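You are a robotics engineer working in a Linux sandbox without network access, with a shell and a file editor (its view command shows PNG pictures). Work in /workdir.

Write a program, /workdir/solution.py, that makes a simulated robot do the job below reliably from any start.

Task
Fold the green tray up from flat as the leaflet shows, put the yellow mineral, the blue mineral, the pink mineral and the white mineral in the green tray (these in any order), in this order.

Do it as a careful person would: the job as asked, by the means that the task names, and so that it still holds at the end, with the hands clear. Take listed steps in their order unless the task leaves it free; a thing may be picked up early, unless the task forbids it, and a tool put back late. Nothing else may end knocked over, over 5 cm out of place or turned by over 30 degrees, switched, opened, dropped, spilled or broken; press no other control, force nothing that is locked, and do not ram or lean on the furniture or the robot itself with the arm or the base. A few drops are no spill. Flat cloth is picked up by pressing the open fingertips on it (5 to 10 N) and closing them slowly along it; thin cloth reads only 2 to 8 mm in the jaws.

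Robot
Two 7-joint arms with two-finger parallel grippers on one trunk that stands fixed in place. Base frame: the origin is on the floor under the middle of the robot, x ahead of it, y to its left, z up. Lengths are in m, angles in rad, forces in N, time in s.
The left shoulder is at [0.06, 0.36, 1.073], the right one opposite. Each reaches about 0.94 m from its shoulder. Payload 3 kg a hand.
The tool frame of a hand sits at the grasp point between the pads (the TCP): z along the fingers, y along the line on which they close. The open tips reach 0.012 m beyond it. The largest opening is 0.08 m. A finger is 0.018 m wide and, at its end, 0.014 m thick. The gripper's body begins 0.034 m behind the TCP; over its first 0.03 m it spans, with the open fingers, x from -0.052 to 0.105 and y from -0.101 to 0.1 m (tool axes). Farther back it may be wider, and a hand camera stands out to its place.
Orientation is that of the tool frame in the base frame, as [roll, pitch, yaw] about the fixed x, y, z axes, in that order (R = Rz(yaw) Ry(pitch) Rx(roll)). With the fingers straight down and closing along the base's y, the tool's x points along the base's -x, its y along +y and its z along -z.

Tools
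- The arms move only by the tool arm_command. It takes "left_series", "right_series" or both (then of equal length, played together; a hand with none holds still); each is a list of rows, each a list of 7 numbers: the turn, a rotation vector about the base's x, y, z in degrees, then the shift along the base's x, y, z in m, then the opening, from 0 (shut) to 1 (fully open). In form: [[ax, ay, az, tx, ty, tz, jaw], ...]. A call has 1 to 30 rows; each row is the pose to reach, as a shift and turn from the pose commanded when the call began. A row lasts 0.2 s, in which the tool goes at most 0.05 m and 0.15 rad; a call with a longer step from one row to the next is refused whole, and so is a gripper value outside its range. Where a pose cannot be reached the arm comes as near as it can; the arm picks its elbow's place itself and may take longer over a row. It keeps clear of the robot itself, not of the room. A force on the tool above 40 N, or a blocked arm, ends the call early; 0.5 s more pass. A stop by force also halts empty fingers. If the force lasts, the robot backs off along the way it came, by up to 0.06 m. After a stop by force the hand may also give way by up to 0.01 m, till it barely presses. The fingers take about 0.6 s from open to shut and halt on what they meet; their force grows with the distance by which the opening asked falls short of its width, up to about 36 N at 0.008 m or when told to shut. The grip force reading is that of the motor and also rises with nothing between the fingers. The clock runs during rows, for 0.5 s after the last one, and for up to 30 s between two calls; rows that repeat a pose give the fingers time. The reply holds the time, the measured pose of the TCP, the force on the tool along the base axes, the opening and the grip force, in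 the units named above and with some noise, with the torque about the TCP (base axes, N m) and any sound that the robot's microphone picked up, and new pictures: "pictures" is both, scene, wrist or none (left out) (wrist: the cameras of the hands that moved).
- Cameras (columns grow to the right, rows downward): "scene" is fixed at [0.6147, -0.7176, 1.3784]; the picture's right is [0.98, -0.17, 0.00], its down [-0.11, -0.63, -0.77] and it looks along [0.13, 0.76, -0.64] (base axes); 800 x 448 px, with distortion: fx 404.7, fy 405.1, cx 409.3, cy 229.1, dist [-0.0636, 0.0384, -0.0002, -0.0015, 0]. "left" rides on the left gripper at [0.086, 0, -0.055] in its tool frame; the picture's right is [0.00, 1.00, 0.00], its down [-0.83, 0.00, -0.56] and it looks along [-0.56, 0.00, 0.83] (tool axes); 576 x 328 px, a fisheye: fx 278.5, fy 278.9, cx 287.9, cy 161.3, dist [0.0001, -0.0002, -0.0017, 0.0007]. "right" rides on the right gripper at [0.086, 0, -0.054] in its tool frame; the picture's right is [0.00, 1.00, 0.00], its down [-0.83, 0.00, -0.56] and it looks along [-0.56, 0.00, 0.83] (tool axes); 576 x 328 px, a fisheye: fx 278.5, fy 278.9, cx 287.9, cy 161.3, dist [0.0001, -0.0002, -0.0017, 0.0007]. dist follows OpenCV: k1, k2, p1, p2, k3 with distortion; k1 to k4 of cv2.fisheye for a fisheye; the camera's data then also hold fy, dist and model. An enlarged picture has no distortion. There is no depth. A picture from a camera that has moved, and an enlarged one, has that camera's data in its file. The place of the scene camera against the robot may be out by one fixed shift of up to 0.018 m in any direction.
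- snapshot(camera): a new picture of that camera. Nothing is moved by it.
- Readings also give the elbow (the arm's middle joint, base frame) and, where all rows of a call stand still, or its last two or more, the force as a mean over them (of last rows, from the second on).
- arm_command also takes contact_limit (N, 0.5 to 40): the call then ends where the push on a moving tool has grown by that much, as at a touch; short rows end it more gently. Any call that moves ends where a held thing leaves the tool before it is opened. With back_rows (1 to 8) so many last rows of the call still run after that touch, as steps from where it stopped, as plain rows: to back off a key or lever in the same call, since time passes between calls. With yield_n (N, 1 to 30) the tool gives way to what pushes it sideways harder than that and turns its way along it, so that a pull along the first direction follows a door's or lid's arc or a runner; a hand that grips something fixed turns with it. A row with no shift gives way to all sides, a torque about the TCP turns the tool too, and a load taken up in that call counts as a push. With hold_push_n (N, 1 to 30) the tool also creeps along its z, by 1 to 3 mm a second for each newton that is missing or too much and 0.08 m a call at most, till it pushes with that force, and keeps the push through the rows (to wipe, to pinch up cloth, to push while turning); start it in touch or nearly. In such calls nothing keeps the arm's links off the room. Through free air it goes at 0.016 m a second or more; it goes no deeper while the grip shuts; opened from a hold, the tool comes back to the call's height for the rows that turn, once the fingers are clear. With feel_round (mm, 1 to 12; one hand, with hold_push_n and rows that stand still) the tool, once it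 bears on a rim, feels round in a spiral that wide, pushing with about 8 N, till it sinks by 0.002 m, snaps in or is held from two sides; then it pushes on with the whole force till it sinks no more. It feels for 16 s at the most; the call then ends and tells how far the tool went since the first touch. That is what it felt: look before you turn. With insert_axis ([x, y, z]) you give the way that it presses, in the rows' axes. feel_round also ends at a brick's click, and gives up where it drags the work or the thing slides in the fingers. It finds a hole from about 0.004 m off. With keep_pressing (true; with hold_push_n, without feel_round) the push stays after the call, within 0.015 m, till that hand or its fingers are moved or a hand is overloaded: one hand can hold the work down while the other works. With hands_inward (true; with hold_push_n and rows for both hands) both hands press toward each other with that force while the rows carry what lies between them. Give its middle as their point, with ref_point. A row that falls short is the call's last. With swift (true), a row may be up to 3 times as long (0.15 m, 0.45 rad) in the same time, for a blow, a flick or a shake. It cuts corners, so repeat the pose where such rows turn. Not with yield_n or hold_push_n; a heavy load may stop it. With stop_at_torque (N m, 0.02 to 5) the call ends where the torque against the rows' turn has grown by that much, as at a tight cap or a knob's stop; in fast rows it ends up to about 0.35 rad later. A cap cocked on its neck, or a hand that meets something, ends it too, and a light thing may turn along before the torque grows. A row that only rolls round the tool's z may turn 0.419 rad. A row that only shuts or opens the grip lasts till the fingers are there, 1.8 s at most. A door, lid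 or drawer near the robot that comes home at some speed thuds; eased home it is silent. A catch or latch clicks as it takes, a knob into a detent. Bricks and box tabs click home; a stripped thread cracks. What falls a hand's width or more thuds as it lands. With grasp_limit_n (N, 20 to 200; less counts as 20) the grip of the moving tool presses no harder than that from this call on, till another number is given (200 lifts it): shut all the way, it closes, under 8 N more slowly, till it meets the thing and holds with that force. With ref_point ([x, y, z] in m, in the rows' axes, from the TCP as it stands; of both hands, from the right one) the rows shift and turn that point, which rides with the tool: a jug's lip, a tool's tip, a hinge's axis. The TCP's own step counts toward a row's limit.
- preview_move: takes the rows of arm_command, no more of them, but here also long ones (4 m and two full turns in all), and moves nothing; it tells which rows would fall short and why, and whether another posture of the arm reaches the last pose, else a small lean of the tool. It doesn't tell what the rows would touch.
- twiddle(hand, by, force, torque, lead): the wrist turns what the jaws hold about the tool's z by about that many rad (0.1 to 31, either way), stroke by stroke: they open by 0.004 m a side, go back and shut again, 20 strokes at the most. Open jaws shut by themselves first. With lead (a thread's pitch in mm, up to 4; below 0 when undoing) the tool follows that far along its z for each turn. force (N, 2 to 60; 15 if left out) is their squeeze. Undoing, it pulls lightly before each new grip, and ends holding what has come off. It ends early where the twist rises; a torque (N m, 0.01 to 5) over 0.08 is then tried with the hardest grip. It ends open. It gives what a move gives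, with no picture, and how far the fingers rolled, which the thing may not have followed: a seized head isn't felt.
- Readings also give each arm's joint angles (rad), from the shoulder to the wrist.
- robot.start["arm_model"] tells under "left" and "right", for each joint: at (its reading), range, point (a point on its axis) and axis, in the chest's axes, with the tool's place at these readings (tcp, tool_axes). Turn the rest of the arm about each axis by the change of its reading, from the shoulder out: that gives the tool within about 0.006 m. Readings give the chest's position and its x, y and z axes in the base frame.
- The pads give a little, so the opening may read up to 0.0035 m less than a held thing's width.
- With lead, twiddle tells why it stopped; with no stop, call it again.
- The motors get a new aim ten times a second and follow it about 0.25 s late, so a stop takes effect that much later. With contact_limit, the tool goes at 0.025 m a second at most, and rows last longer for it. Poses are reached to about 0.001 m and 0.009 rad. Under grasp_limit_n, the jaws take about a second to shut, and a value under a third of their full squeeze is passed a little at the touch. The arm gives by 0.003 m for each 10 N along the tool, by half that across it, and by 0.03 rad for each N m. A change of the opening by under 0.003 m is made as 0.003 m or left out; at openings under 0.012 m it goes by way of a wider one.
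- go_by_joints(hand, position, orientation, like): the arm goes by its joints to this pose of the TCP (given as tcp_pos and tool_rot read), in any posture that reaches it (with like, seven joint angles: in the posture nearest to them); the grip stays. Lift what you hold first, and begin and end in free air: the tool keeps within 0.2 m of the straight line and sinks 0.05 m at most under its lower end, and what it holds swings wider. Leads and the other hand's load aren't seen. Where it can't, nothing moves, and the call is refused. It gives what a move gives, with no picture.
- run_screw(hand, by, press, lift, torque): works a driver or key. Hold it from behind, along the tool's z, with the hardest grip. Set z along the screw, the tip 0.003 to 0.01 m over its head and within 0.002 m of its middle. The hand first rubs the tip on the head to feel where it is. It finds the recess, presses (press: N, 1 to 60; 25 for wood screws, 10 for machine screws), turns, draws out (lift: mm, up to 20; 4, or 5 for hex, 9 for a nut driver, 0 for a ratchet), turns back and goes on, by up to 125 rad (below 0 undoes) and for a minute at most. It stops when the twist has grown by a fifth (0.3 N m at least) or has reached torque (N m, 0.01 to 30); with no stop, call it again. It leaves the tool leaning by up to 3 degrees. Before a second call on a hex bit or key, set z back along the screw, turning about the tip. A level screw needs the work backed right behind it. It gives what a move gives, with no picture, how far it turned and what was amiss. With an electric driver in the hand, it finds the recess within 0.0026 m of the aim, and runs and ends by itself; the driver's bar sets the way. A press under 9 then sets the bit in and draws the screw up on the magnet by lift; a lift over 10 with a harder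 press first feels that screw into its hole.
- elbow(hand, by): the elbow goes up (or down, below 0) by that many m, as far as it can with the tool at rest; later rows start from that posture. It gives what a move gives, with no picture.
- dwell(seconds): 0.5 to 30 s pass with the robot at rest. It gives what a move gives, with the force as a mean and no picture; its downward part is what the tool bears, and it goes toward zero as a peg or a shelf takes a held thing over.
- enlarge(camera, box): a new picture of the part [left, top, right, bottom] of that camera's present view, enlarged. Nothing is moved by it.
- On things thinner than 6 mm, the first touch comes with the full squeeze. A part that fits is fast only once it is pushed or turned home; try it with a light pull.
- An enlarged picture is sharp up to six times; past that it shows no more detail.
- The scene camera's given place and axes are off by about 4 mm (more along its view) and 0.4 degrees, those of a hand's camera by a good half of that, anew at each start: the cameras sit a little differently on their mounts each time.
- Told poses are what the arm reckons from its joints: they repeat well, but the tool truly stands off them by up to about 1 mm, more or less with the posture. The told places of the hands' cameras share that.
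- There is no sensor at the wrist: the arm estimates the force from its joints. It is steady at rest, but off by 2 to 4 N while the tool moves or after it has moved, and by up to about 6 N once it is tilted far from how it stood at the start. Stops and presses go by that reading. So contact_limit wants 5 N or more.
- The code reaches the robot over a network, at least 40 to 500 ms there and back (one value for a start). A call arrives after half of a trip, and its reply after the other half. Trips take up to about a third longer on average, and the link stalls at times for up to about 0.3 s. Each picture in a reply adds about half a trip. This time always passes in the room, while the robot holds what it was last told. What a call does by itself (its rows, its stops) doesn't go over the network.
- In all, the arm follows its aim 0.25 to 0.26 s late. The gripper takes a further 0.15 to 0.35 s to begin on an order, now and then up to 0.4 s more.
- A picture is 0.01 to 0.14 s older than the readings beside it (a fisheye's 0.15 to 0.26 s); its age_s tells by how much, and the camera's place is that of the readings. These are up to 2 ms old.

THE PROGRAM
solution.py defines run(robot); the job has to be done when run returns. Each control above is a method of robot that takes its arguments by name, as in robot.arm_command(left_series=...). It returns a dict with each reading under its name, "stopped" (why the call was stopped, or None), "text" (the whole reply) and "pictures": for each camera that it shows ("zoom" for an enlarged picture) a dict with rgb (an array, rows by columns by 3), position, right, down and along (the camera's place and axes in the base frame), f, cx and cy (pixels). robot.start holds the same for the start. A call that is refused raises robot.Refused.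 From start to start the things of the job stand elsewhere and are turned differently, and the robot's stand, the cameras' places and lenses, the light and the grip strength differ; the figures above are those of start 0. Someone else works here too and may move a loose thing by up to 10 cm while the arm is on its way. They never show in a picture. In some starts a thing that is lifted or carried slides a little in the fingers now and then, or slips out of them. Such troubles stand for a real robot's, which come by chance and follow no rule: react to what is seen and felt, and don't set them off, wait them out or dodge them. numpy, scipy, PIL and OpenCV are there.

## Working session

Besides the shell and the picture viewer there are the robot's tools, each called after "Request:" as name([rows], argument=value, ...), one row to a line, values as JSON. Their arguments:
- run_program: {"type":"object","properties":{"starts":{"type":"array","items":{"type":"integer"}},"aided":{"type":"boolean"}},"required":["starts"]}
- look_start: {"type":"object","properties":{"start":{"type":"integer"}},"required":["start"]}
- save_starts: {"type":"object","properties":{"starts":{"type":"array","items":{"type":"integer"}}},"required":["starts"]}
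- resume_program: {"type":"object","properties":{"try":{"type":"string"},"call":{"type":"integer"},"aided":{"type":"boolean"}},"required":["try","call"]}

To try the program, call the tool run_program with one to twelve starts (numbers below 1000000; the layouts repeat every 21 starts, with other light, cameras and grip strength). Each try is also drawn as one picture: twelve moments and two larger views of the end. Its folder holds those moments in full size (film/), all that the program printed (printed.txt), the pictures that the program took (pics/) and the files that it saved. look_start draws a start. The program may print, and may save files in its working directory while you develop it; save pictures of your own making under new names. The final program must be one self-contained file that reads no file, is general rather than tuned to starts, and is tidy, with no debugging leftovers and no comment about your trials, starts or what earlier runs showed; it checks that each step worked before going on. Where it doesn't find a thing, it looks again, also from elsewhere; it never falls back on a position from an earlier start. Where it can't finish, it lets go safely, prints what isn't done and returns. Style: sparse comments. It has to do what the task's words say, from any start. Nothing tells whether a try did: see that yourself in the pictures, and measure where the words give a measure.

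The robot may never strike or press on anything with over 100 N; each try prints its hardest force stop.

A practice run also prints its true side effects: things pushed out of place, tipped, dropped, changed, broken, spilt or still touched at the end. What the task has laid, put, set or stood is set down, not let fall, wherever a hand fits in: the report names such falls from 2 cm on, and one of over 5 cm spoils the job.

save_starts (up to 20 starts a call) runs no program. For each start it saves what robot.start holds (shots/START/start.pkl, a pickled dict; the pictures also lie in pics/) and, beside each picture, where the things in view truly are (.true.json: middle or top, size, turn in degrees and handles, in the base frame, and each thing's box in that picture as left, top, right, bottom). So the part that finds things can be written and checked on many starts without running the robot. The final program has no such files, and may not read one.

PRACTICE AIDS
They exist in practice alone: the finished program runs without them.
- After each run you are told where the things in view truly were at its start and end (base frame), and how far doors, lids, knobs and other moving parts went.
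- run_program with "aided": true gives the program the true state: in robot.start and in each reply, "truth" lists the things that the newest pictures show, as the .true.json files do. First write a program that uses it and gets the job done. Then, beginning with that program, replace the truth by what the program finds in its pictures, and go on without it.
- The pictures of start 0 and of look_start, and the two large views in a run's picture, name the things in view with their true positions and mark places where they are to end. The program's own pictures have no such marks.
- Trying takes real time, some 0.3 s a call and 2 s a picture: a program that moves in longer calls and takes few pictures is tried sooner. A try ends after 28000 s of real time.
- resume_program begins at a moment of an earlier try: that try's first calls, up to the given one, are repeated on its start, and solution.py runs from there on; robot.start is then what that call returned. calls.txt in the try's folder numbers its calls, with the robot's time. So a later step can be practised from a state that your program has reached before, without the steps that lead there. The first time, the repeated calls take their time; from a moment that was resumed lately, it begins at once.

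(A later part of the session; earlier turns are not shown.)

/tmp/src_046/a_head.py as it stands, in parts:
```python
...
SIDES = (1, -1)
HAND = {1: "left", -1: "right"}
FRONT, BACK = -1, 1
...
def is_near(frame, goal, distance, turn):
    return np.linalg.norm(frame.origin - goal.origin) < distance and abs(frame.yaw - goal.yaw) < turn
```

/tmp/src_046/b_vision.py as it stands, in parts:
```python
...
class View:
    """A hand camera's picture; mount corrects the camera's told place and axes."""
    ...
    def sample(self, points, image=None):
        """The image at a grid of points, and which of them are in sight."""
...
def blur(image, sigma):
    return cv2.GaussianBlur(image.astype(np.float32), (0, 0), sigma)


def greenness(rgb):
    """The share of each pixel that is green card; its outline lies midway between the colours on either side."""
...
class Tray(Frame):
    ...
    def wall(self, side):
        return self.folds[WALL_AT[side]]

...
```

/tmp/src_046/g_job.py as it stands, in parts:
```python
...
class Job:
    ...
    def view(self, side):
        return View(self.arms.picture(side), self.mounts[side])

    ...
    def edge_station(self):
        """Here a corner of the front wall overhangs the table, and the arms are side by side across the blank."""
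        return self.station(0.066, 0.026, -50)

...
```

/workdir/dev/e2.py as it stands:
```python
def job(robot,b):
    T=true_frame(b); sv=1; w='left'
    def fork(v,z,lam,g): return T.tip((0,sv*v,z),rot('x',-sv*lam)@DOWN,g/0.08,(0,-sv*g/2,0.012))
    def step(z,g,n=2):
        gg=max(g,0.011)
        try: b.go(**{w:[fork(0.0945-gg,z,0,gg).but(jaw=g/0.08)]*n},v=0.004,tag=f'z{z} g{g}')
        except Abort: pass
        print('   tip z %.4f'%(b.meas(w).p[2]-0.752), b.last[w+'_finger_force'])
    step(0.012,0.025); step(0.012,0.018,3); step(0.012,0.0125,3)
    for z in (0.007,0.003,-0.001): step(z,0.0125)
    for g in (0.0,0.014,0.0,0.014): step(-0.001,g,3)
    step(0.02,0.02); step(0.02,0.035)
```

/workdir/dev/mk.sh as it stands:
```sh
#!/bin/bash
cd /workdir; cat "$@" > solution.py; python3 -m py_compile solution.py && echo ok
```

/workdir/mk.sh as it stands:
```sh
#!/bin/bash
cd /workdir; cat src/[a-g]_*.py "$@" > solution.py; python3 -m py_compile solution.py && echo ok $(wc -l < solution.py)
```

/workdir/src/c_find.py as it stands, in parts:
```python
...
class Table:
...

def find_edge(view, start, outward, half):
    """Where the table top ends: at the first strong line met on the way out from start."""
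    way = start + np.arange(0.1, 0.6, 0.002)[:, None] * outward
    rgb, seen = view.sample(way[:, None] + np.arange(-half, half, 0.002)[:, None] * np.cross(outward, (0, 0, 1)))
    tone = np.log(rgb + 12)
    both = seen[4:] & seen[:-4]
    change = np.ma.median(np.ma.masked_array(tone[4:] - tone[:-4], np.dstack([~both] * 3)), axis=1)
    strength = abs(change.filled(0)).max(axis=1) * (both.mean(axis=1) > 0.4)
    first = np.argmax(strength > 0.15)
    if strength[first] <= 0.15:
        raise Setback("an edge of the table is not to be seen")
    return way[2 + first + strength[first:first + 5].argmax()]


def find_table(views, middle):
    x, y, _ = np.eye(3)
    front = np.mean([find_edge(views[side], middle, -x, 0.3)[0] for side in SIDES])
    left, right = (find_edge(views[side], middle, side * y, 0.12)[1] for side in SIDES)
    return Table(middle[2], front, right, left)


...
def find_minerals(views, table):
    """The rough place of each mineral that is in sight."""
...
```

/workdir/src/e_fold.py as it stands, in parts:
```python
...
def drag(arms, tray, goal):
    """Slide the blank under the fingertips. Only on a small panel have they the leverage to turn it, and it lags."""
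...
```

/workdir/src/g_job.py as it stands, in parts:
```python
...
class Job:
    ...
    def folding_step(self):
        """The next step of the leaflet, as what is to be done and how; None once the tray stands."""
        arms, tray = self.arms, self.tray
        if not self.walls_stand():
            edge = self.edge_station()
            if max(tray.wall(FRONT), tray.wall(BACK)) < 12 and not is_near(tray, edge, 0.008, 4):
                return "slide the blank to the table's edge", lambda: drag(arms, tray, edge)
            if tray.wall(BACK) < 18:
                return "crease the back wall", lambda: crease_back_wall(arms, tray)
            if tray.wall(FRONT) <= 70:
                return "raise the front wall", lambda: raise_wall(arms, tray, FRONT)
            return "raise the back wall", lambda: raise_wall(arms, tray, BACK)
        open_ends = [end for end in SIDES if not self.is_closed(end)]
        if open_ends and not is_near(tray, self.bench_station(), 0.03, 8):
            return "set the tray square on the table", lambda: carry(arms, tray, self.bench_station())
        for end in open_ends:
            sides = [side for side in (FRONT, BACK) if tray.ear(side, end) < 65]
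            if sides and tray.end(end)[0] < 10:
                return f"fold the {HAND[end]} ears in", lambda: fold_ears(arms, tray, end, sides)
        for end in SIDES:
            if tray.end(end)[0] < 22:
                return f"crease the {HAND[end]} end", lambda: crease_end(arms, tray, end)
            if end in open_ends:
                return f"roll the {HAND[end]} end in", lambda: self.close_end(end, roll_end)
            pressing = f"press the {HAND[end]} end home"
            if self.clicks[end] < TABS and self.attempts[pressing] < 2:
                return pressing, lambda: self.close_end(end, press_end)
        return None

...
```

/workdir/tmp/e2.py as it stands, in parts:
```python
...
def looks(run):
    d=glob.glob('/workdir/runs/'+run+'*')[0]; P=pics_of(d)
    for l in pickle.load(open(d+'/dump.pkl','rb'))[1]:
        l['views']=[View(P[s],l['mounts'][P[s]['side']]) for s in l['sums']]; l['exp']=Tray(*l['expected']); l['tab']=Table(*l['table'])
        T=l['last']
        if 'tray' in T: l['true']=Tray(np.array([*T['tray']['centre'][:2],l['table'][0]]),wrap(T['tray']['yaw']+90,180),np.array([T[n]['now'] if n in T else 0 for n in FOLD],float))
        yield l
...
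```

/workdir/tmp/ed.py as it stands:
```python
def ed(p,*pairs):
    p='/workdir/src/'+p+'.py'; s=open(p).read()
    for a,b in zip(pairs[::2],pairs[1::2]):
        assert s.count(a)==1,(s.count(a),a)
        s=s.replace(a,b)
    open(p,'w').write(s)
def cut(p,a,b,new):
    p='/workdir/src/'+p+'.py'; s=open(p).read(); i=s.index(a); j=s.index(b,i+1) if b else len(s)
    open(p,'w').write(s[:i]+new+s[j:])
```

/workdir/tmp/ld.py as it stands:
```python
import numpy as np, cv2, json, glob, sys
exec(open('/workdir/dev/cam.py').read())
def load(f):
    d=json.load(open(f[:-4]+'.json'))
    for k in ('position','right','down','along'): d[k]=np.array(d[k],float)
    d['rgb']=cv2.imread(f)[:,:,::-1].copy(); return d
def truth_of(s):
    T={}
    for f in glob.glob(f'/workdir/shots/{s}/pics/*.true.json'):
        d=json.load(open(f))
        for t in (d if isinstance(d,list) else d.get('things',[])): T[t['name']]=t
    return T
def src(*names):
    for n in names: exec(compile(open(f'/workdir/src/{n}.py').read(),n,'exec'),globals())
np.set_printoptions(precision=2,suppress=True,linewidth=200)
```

View /workdir/tmp/m1.png

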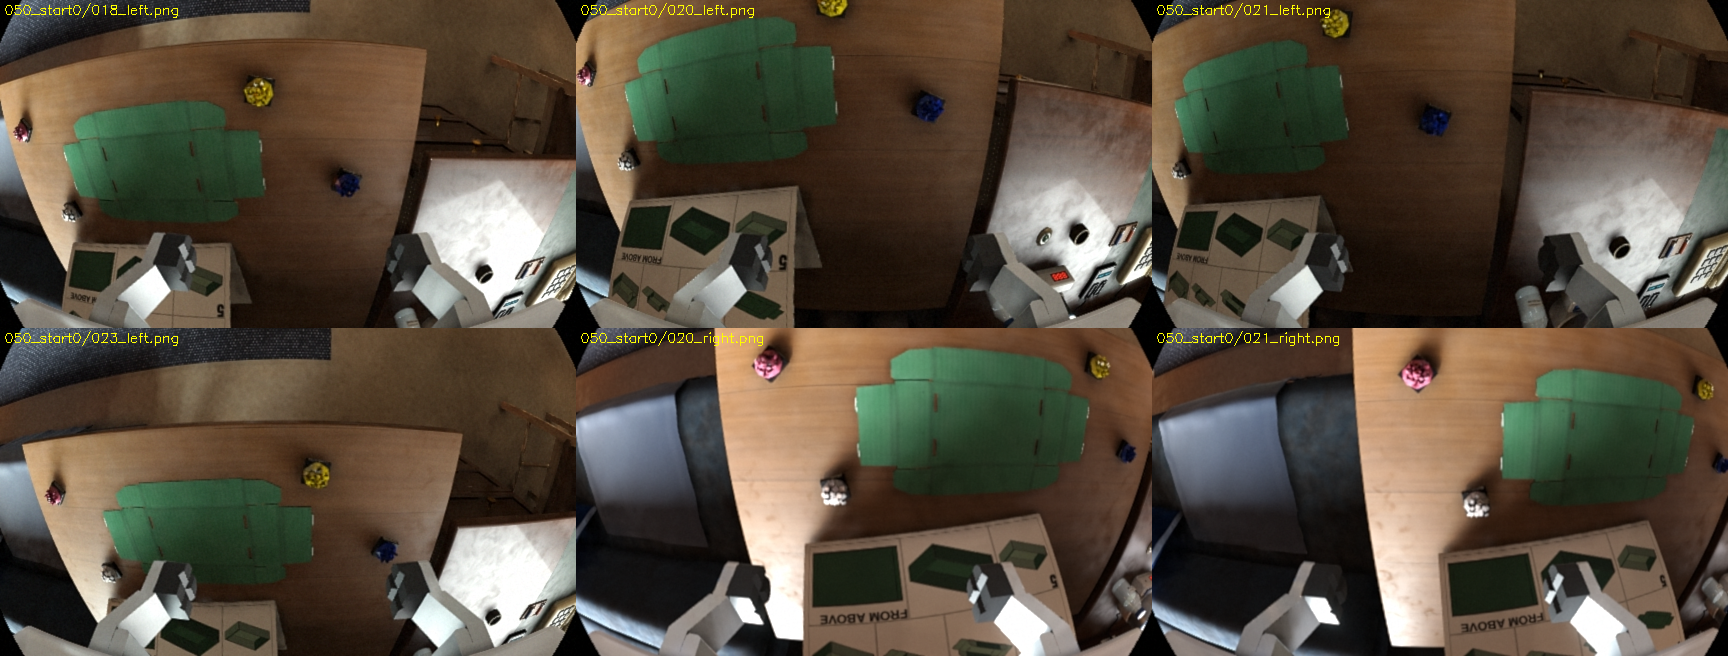

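```bash
cd /workdir && cat > tmp/e7.py <<'E'
exec(open('/workdir/tmp/e2.py').read().rsplit("\nif __name__",1)[0])
l=next(looks('050_start0')); print(l['tab'])
print(find_minerals(l['views'][:2],Table(0.74,0.511,-0.46,0.377)))
v=l['views'][0]; side=1
start=np.array([0.706,-0.057,0.74]); outward=np.array([0,1,0.]); half=0.12
way = start + np.arange(0.1, 0.6, 0.002)[:, None] * outward
rgb, seen = v.sample(way[:, None] + np.arange(-half, half, 0.002)[:, None] * np.cross(outward, (0, 0, 1)))
tone = np.log(rgb + 12); both = seen[4:] & seen[:-4]
change = np.ma.median(np.ma.masked_array(tone[4:] - tone[:-4], np.dstack([~both] * 3)), axis=1)
strength = abs(change.filled(0)).max(axis=1) * (both.mean(axis=1) > 0.4)
print([(round(w[1],3),round(s,2)) for w,s in zip(way[2:],strength) if s>0.1])
E
python3 tmp/e7.py; grep -h "^TABLE" runs/0[45]*/log.txt | sed 's/np.float64//g' | cut -c1-130 | sed -E 's/([0-9]\.[0-9]{4})[0-9]*/\1/g' | cut -c1-80 | sort -u
```

```text
Table(top=np.float64(0.7407), front=np.float64(0.513601605001647), right=np.float64(-0.4612344578156149), left=np.float64(0.1347655421843854))
{'yellow': array([0.58, 0.14, 0.74]), 'blue': array([0.72, 0.27, 0.74]), 'pink': array([ 0.62, -0.37,  0.74]), 'white': array([ 0.81, -0.29,  0.74])}
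[(np.float64(0.133), np.float32(0.11)), (np.float64(0.135), np.float32(0.18)), (np.float64(0.137), np.float32(0.12)), (np.float64(0.375), np.float32(0.19)), (np.float64(0.377), np.float32(0.73)), (np.float64(0.379), np.float32(1.12)), (np.float64(0.381), np.float32(1.1)), (np.float64(0.383), np.float32(0.93)), (np.float64(0.385), np.float32(0.4)), (np.float64(0.387), np.float32(0.11)), (np.float64(0.401), np.float32(0.12)), (np.float64(0.403), np.float32(0.14)), (np.float64(0.405), np.float32(0.12)), (np.float64(0.409), np.float32(0.19)), (np.float64(0.411), np.float32(0.39)), (np.float64(0.413), np.float32(0.9)), (np.float64(0.415), np.float32(1.38)), (np.float64(0.417), np.float32(1.54)), (np.float64(0.419), np.float32(1.23)), (np.float64(0.421), np.float32(0.82)), (np.float64(0.423), np.float32(0.38)), (np.float64(0.425), np.float32(0.15))]
TABLE Table(top=(0.74), front=(0.5127), right=(-0.4590), left=(0.3789)) {1: [3.1
TABLE Table(top=(0.74), front=(0.5146), right=(-0.4609), left=(0.3790)) {1: [3.0
TABLE Table(top=(0.74), front=(0.5150), right=(-0.4596), left=(0.3803)) {1: [-1.
TABLE Table(top=(0.74), front=(0.5156), right=(-0.4608), left=(0.3771)) {1: [0.8
TABLE Table(top=(0.7401), front=(0.5106), right=(-0.4604), left=(0.3775)) {1: [0
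TABLE Table(top=(0.7401), front=(0.5140), right=(-0.4617), left=(0.3802)) {1: [-
TABLE Table(top=(0.7401), front=(0.5143), right=(-0.4618), left=(0.3801)) {1: [1
TABLE Table(top=(0.7402), front=(0.5142), right=(-0.4605), left=(0.3794)) {1: [2
TABLE Table(top=(0.7403), front=(0.5105), right=(-0.4609), left=(0.3810)) {1: [0
TABLE Table(top=(0.7403), front=(0.5149), right=(-0.4598), left=(0.3821)) {1: [1
TABLE Table(top=(0.7404), front=(0.5123), right=(-0.4599), left=(0.3800)) {1: [0
TABLE Table(top=(0.7404), front=(0.5144), right=(-0.4602), left=(0.3817)) {1: [0
TABLE Table(top=(0.7407), front=(0.5137), right=(-0.4581), left=(0.3798)) {1: [2
```

```bash
cd /workdir && cat > tmp/e7.py <<'E'
exec(open('/workdir/tmp/e2.py').read().rsplit("\nif __name__",1)[0])
def prof(view,start,outward,half,mask):
    way = start + np.arange(0.1, 0.6, 0.002)[:, None] * outward
    rgb, seen = view.sample(way[:, None] + np.arange(-half, half, 0.002)[:, None] * np.cross(outward, (0, 0, 1)))
    if mask: seen=seen&(blur(greenness(rgb),2)<0.1)
    tone = np.log(rgb + 12); both = seen[4:] & seen[:-4]
    change = np.ma.median(np.ma.masked_array(tone[4:] - tone[:-4], np.dstack([~both] * 3)), axis=1)
    return way[2:-2],abs(change.filled(0)).max(axis=1) * (both.mean(axis=1) > 0.4)
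x,y,_=np.eye(3)
for d in sorted(glob.glob('runs/0[345]*')):
    try: D=pickle.load(open(d+'/dump.pkl','rb')); l=D[1][0]; assert l['step']=='start' and 'sums' in l
    except Exception: continue
    V={s:View(load(f"{d}/pics/010_{HAND[s]}.png"),l['mounts'][s]) for s in SIDES if glob.glob(f"{d}/pics/010_{HAND[s]}.png")}
    if len(V)<2: print(d,'no'); continue
    o=l['expected'][0]; out=d[5:]
    for s,ow,half,k,e in ((1,-x,0.3,0,0.512),(-1,-x,0.3,0,0.512),(1,y,0.12,1,0.379),(-1,-y,0.12,1,-0.46)):
        out+='  |'
        for m in (0,1):
            w,st=prof(V[s],o,ow,half,m); t=(w[:,k]-e)*ow[k]
            out+=' %.2f/%.2f'%(st[t<-0.012].max(),st[abs(t)<0.008].max())
    print(out)
E
python3 tmp/e7.py
```

```text
044_start16  | 0.07/0.36 0.04/0.36  | 0.06/0.43 0.03/0.43  | 0.07/1.17 0.05/1.17  | 0.05/1.11 0.05/1.11
runs/046_start1 no
runs/046_start11 no
runs/046_start13 no
runs/046_start5 no
050_start0  | 0.10/0.32 0.04/0.32  | 0.10/0.30 0.04/0.30  | 0.20/1.14 0.06/1.14  | 0.14/1.47 0.08/1.47
050_start2  | 0.03/0.69 0.03/0.69  | 0.04/0.40 0.04/0.40  | 0.04/1.46 0.04/1.46  | 0.05/1.08 0.05/1.08
050_start3  | 0.03/0.52 0.03/0.52  | 0.04/0.50 0.04/0.50  | 0.04/1.26 0.04/1.26  | 0.04/1.23 0.04/1.23
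050_start4  | 0.03/0.68 0.03/0.69  | 0.03/0.56 0.03/0.56  | 0.07/0.71 0.07/0.71  | 0.15/1.71 0.15/1.71
runs/050_start6 no
050_start7  | 0.10/0.65 0.04/0.65  | 0.05/0.37 0.04/0.37  | 0.08/1.11 0.05/1.11  | 0.09/1.23 0.05/1.23
```

```bash
cd /workdir && grep -h "passed its limit" runs/050_start*/log.txt runs/046*/log.txt | sed 's/.*t[0-9]* STOP/STOP/' ; grep -n "^92\b\|^ *92[ :]" runs/050_start3/calls.txt | cut -c1-300; for r in 050_start2 050_start4 046_start1 046_start5 046_start13 046_start11 050_start7 050_start6 050_start3; do echo $r; awk '/STEP raise the front/{f=1} /STEP raise the back/{f=0} f' runs/$r/log.txt | grep -E " (R4|R14|L21|R13) z=[0-9]{1,2}\.|dwell" | cut -c1-64 | tr -s ' ' | tr '\n' ';'; echo; done
```

```text
    #92 t=245 arm_c L21 z=31.4 F=-2,2,-1 g=8.1 |  75  24   0   0  -0   0   0   0   -   0  -0   - @0.603,-0.033,-46 t0 stopped in row 17 (right hand): passed its limit at 40 N (the readings are from after the stop); the commanded pose is n
    #81 t=243 arm_c L21 z=27.9 F=-0,-3,4 g=7.7 | 131  24  -1   0  -1   0   0   -   -   0   0  -0 @0.588,-0.018,-49 t0 stopped in row 20 (right hand): passed its limit at 40 N (the readings are from after the stop); the commanded pose is n
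    #71 t=190 arm_c R4 z=4.9 F=1,0,0 g=54.7 |   0  24   0   0  -0   0   1   0   -   1   0   - @0.584,-0.019,-48 t0 stopped in row 4 (right hand): passed its limit at 40 N (the readings are from after the stop); the commanded pose is no
    #183 t=578 arm_c L4 z=43.4 F=1,-0,1 g=39.9 |  85  85   -   -  92  89  34   9   1   0  -0  -0 @0.613,-0.043,0 t0 stopped in row 4 (right hand): passed its limit at 40 N (the readings are from after the stop); the commanded pose is no
92:92 244.7 s arm_command
050_start2
 #83 t=216 arm_c R4 z=4.0 F=-4,-2,19 g=55.5 | 0 24 0 0; #88 t=231 arm_c R14 z=3.8 F=-5,-4,18 g=55.5 | 44 24 - ; #89 t=236 arm_c L21 z=22.2 F=-4,6,8 g=8.1 (R 17) | 141 24 -; #90 t=246 dwell (L 9) (R 17) | 143 24 -19 0 -19 0 0 ;
050_start4
 #93 t=243 arm_c R4 z=3.9 F=-4,-5,19 g=56.0 | 0 24 0 0; #98 t=258 arm_c R14 z=4.0 F=-6,-4,18 g=55.6 | 45 24 0 ; #99 t=263 arm_c L21 z=22.2 F=-3,8,8 g=7.3 (R 18) | 141 24 -; #100 t=274 dwell (L 9) (R 18) | 142 24 -18 0 -18 0 0 ;
046_start1
 #72 t=216 arm_c R4 z=4.0 F=-5,-4,20 g=57.7 | 0 24 0 0; #77 t=232 arm_c R14 z=3.9 F=-6,-2,18 g=57.2 | 45 24 0 ; #78 t=237 arm_c L21 z=22.5 F=-4,8,9 g=7.9 (R 18) | 142 24 -; #79 t=248 dwell (L 10) (R 17) | 143 24 -20 0 -20 0 0 ;
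046_start5
 #75 t=217 arm_c R4 z=4.2 F=-4,-4,16 g=55.4 | 0 24 0 0; #80 t=233 arm_c R14 z=4.3 F=-4,-4,15 g=55.3 | 45 24 - ; #81 t=238 arm_c L21 z=22.8 F=-6,7,9 g=7.9 (R 14) | 141 24 -; #82 t=249 dwell (L 11) (R 14) | 142 24 -18 0 -18 0 0 ;
046_start13
 #64 t=189 arm_c R4 z=3.6 F=-4,-3,20 g=56.0 | 0 24 0 0; #69 t=205 arm_c R14 z=3.6 F=-5,-4,20 g=56.0 | 45 24 - ; #70 t=210 arm_c L21 z=22.4 F=-6,8,8 g=8.0 (R 20) | 141 24 -; #71 t=221 dwell (L 10) (R 20) | 142 24 -18 0 -18 -0 0 ;
046_start11
 #93 t=265 arm_c R4 z=4.2 F=-4,-3,21 g=55.9 | 0 24 -0 0; #98 t=281 arm_c R14 z=4.1 F=-3,-1,20 g=56.3 | 45 24 -0 ; #99 t=286 arm_c L21 z=22.7 F=-4,7,8 g=8.0 (R 20) | 142 24 -; #100 t=297 dwell (L 9) (R 20) | 144 24 -21 0 -21 0 0 ;
050_start7
 #71 t=190 arm_c R4 z=4.9 F=1,0,0 g=54.7 | 0 24 0 0 -; #80 t=211 arm_c R4 z=4.2 F=-3,-3,17 g=56.2 | 0 24 0 0; #85 t=226 arm_c R14 z=4.3 F=-6,-4,17 g=55.4 | 41 24 0 ; #86 t=231 arm_c L21 z=23.5 F=-3,3,5 g=7.2 (R 17) | 138 24 ; #87 t=242 dwell (R 17) | 140 24 -11 0 -11 0 0 - -;
050_start6
 #75 t=222 arm_c R4 z=3.8 F=-4,-2,15 g=55.8 | 0 24 0 0; #80 t=238 arm_c R14 z=3.8 F=-3,-2,13 g=55.8 | 45 24 - ; #81 t=243 arm_c L21 z=27.9 F=-0,-3,4 g=7.7 | 131 24 -1 0; #90 t=268 arm_c R4 z=3.7 F=-4,-1,14 g=56.2 | 69 24 -1 0; #94 t=281 arm_c R14 z=3.5 F=-5,-3,16 g=56.2 | 69 24 -1 ; #95 t=286 arm_c L21 z=22.2 F=-2,2,10 g=7.0 (R 15) | 142 24 ; #96 t=297 dwell (L 9) (R 15) | 143 24 -20 0 -20 0 0 ;
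050_start3
 #86 t=226 arm_c R4 z=4.0 F=-5,-5,17 g=56.3 | 0 24 0 0; #91 t=241 arm_c R14 z=3.9 F=-6,-4,16 g=56.4 | 46 24 0 ; #92 t=245 arm_c L21 z=31.4 F=-2,2,-1 g=8.1 | 75 24 0 0; #101 t=266 arm_c R4 z=4.0 F=-5,-0,16 g=57.4 | 58 24 0 ; #104 t=275 arm_c L21 z=10.2 F=0,1,0 g=7.8 (R 16) | 58 24 ; #105 t=279 arm_c R14 z=4.1 F=-4,-3,15 g=57.3 | 58 24 -0 ; #106 t=283 arm_c L21 z=23.0 F=-6,10,7 g=7.8 (R 14) | 141 24; #107 t=294 dwell (L 11) (R 14) | 143 24 -19 0 -19 0 0;
```

```bash
cd /workdir && python3 - <<'E'
import pickle
for r,ns in (('050_start3',(90,91,92,93,105,106)),('050_start6',(79,80,81,82,94,95)),('050_start7',(69,70,71,79,80)),('050_start2',(83,88,89)),('046_start11',(181,182,183)),('046_start1',(181,182,183))):
    J={j[0]:j for j in pickle.load(open(f'runs/{r}/dump.pkl','rb'))[2]}
    print(r)
    for n in ns: print(' ',n,[round(x,2) for x in J[n][2]],[round(x,3) for x in J[n][4]], 'L',[round(x,2) for x in J[n][1]])
E
grep -l "#183.*passed" runs/046*/log.txt; ls runs/050_start3 runs/050_start3/film
```

```text
050_start3
  90 [-0.35, 1.17, 0.99, 1.8, -1.08, 0.89, -1.15] [0.373, -0.4, 1.155] L [-0.35, 0.87, 0.8, 2.22, -2.0, 0.33, 1.23]
  91 [-0.39, 1.18, 1.0, 1.78, -1.07, 0.91, -1.21] [0.372, -0.412, 1.153] L [-0.35, 0.87, 0.8, 2.22, -2.0, 0.33, 1.23]
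  92 [-0.38, 1.18, 0.99, 1.77, -1.07, 0.91, -1.21] [0.372, -0.411, 1.153] L [-0.27, 0.87, 0.81, 2.12, -1.75, 0.33, 1.04]
  93 [-0.38, 1.18, 0.99, 1.77, -1.07, 0.91, -1.21] [0.372, -0.411, 1.153] L [-0.27, 0.87, 0.81, 2.12, -1.75, 0.33, 1.04]
  105 [-0.39, 1.2, 0.99, 1.71, -1.05, 0.94, -1.31] [0.373, -0.416, 1.147] L [-0.24, 0.87, 0.74, 2.13, -1.88, 0.3, 1.19]
  106 [-0.39, 1.2, 0.99, 1.71, -1.05, 0.94, -1.31] [0.373, -0.415, 1.146] L [-0.15, 0.93, 0.75, 1.97, -1.62, 0.34, 0.96]
050_start6
  79 [-0.34, 1.16, 0.98, 1.79, -1.06, 0.89, -1.16] [0.373, -0.397, 1.158] L [-0.42, 0.93, 0.86, 2.23, -1.98, 0.38, 1.17]
  80 [-0.37, 1.15, 0.97, 1.77, -1.04, 0.89, -1.22] [0.372, -0.407, 1.159] L [-0.42, 0.93, 0.86, 2.23, -1.98, 0.38, 1.17]
  81 [-0.37, 1.15, 0.97, 1.78, -1.04, 0.89, -1.22] [0.371, -0.407, 1.16] L [-0.32, 0.95, 0.87, 2.09, -1.76, 0.4, 0.99]
  82 [-0.37, 1.15, 0.97, 1.78, -1.04, 0.89, -1.22] [0.371, -0.407, 1.16] L [-0.31, 0.95, 0.87, 2.09, -1.77, 0.4, 1.0]
  94 [-0.36, 1.18, 0.96, 1.7, -1.02, 0.93, -1.34] [0.374, -0.406, 1.151] L [-0.31, 0.91, 0.81, 2.15, -1.92, 0.38, 1.22]
  95 [-0.36, 1.18, 0.96, 1.7, -1.02, 0.93, -1.34] [0.374, -0.405, 1.151] L [-0.23, 0.99, 0.83, 1.98, -1.71, 0.42, 1.02]
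050_start7
  69 [-0.44, 1.12, 1.13, 1.84, -1.04, 1.0, -1.17] [0.363, -0.419, 1.18] L [-0.49, 0.51, 0.92, 2.44, -1.66, 0.17, 1.07]
  70 [-0.38, 1.18, 1.03, 1.81, -1.1, 0.92, -1.16] [0.372, -0.41, 1.155] L [-0.49, 0.51, 0.92, 2.44, -1.66, 0.17, 1.07]
  71 [-0.38, 1.2, 1.03, 1.8, -1.13, 0.92, -1.15] [0.374, -0.409, 1.148] L [-0.49, 0.51, 0.92, 2.44, -1.66, 0.17, 1.07]
  79 [-0.39, 1.18, 1.03, 1.81, -1.1, 0.92, -1.15] [0.372, -0.41, 1.155] L [-0.4, 0.46, 0.84, 2.44, -1.64, 0.12, 1.09]
  80 [-0.37, 1.19, 1.02, 1.8, -1.11, 0.91, -1.15] [0.374, -0.407, 1.151] L [-0.4, 0.46, 0.84, 2.44, -1.64, 0.12, 1.09]
050_start2
  83 [-0.35, 1.18, 1.0, 1.79, -1.09, 0.91, -1.19] [0.374, -0.399, 1.152] L [-0.23, 0.38, 0.66, 2.44, -1.61, 0.03, 1.13]
  88 [-0.38, 1.19, 1.0, 1.76, -1.08, 0.93, -1.24] [0.374, -0.409, 1.15] L [-0.17, 0.76, 0.64, 2.2, -2.05, 0.21, 1.43]
  89 [-0.38, 1.19, 1.0, 1.76, -1.08, 0.93, -1.24] [0.374, -0.409, 1.15] L [-0.06, 0.8, 0.6, 2.06, -1.71, 0.2, 1.15]
046_start11
  181 [-0.37, 1.03, 0.87, 1.85, -1.09, 0.84, -0.48] [0.36, -0.41, 1.191] L [-0.76, 0.71, 1.09, 2.08, -0.77, 0.82, 0.77]
  182 [-0.38, 1.04, 0.89, 1.85, -1.1, 0.85, -0.48] [0.361, -0.413, 1.188] L [-0.61, 0.87, 0.88, 2.04, -0.95, 0.69, 0.86]
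  183 [-0.38, 1.03, 0.89, 1.85, -1.1, 0.85, -0.48] [0.361, -0.412, 1.189] L [-0.57, 0.87, 0.89, 2.02, -0.93, 0.7, 0.88]
046_start1
  181 [-0.77, 0.78, 1.14, 2.04, -0.91, 0.96, -0.69] [0.29, -0.477, 1.273] L [-0.23, 1.03, 0.82, 1.75, -1.0, 0.84, 1.08]
  182 [-0.77, 0.78, 1.14, 2.04, -0.91, 0.96, -0.69] [0.29, -0.477, 1.273] L [-0.23, 1.03, 0.82, 1.74, -1.0, 0.84, 1.08]
  183 [-0.77, 0.78, 1.14, 2.04, -0.91, 0.96, -0.69] [0.29, -0.477, 1.273] L [-0.23, 1.01, 0.84, 1.75, -0.97, 0.86, 1.07]
runs/046_start11/log.txt
runs/050_start3:
calls.txt
dump.pkl
film
film.png
log.txt
pics
printed.txt
solution.py

runs/050_start3/film:
00_0s.png
01_39s.png
02_63s.png
03_100s.png
04_145s.png
05_209s.png
06_265s.png
07_381s.png
08_532s.png
09_697s.png
10_775s.png
11_890s.png
```

```bash
cd /workdir && cat > tmp/p.py <<'E'
exec(open('tmp/ed.py').read())
ed('c_find','''def find_edge(view, start, outward, half):
    """Where the table top ends: at the first strong line met on the way out from start."""''','''def find_edge(view, start, outward, half, contrast):
    """Where the table top ends: at the first strong line off the card on the way out from start."""''',
'''    tone = np.log(rgb + 12)
    both = seen[4:] & seen[:-4]
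''','''    tone, bare = np.log(rgb + 12), seen & (blur(greenness(rgb), 2) < 0.1)
    both = bare[4:] & bare[:-4]
''','''    first = np.argmax(strength > 0.15)
    if strength[first] <= 0.15:''','''    first = np.argmax(strength > contrast)
    if strength[first] <= contrast:''',
'middle, -x, 0.3)','middle, -x, 0.3, 0.14)','side * y, 0.12)','side * y, 0.12, 0.3)')
ed('g_job','''            edge = self.edge_station()
            if max(tray.wall(FRONT), tray.wall(BACK)) < 12 and not is_near(tray, edge, 0.008, 4):
                return "slide the blank to the table's edge", lambda: drag(arms, tray, edge)
            if tray.wall(BACK) < 18:
''','''            edge, creased = self.edge_station(), tray.wall(BACK) >= 18
            if tray.wall(FRONT) < 18 and not is_near(tray, edge, *((0.018, 8) if creased else (0.008, 4))):
                return "slide the blank to the table's edge", lambda: drag(arms, tray, edge)
            if not creased and tray.wall(FRONT) < 45:
''')
E
python3 tmp/p.py && sh mk.sh src/z_debug.py
```

```text
ok 1327
```

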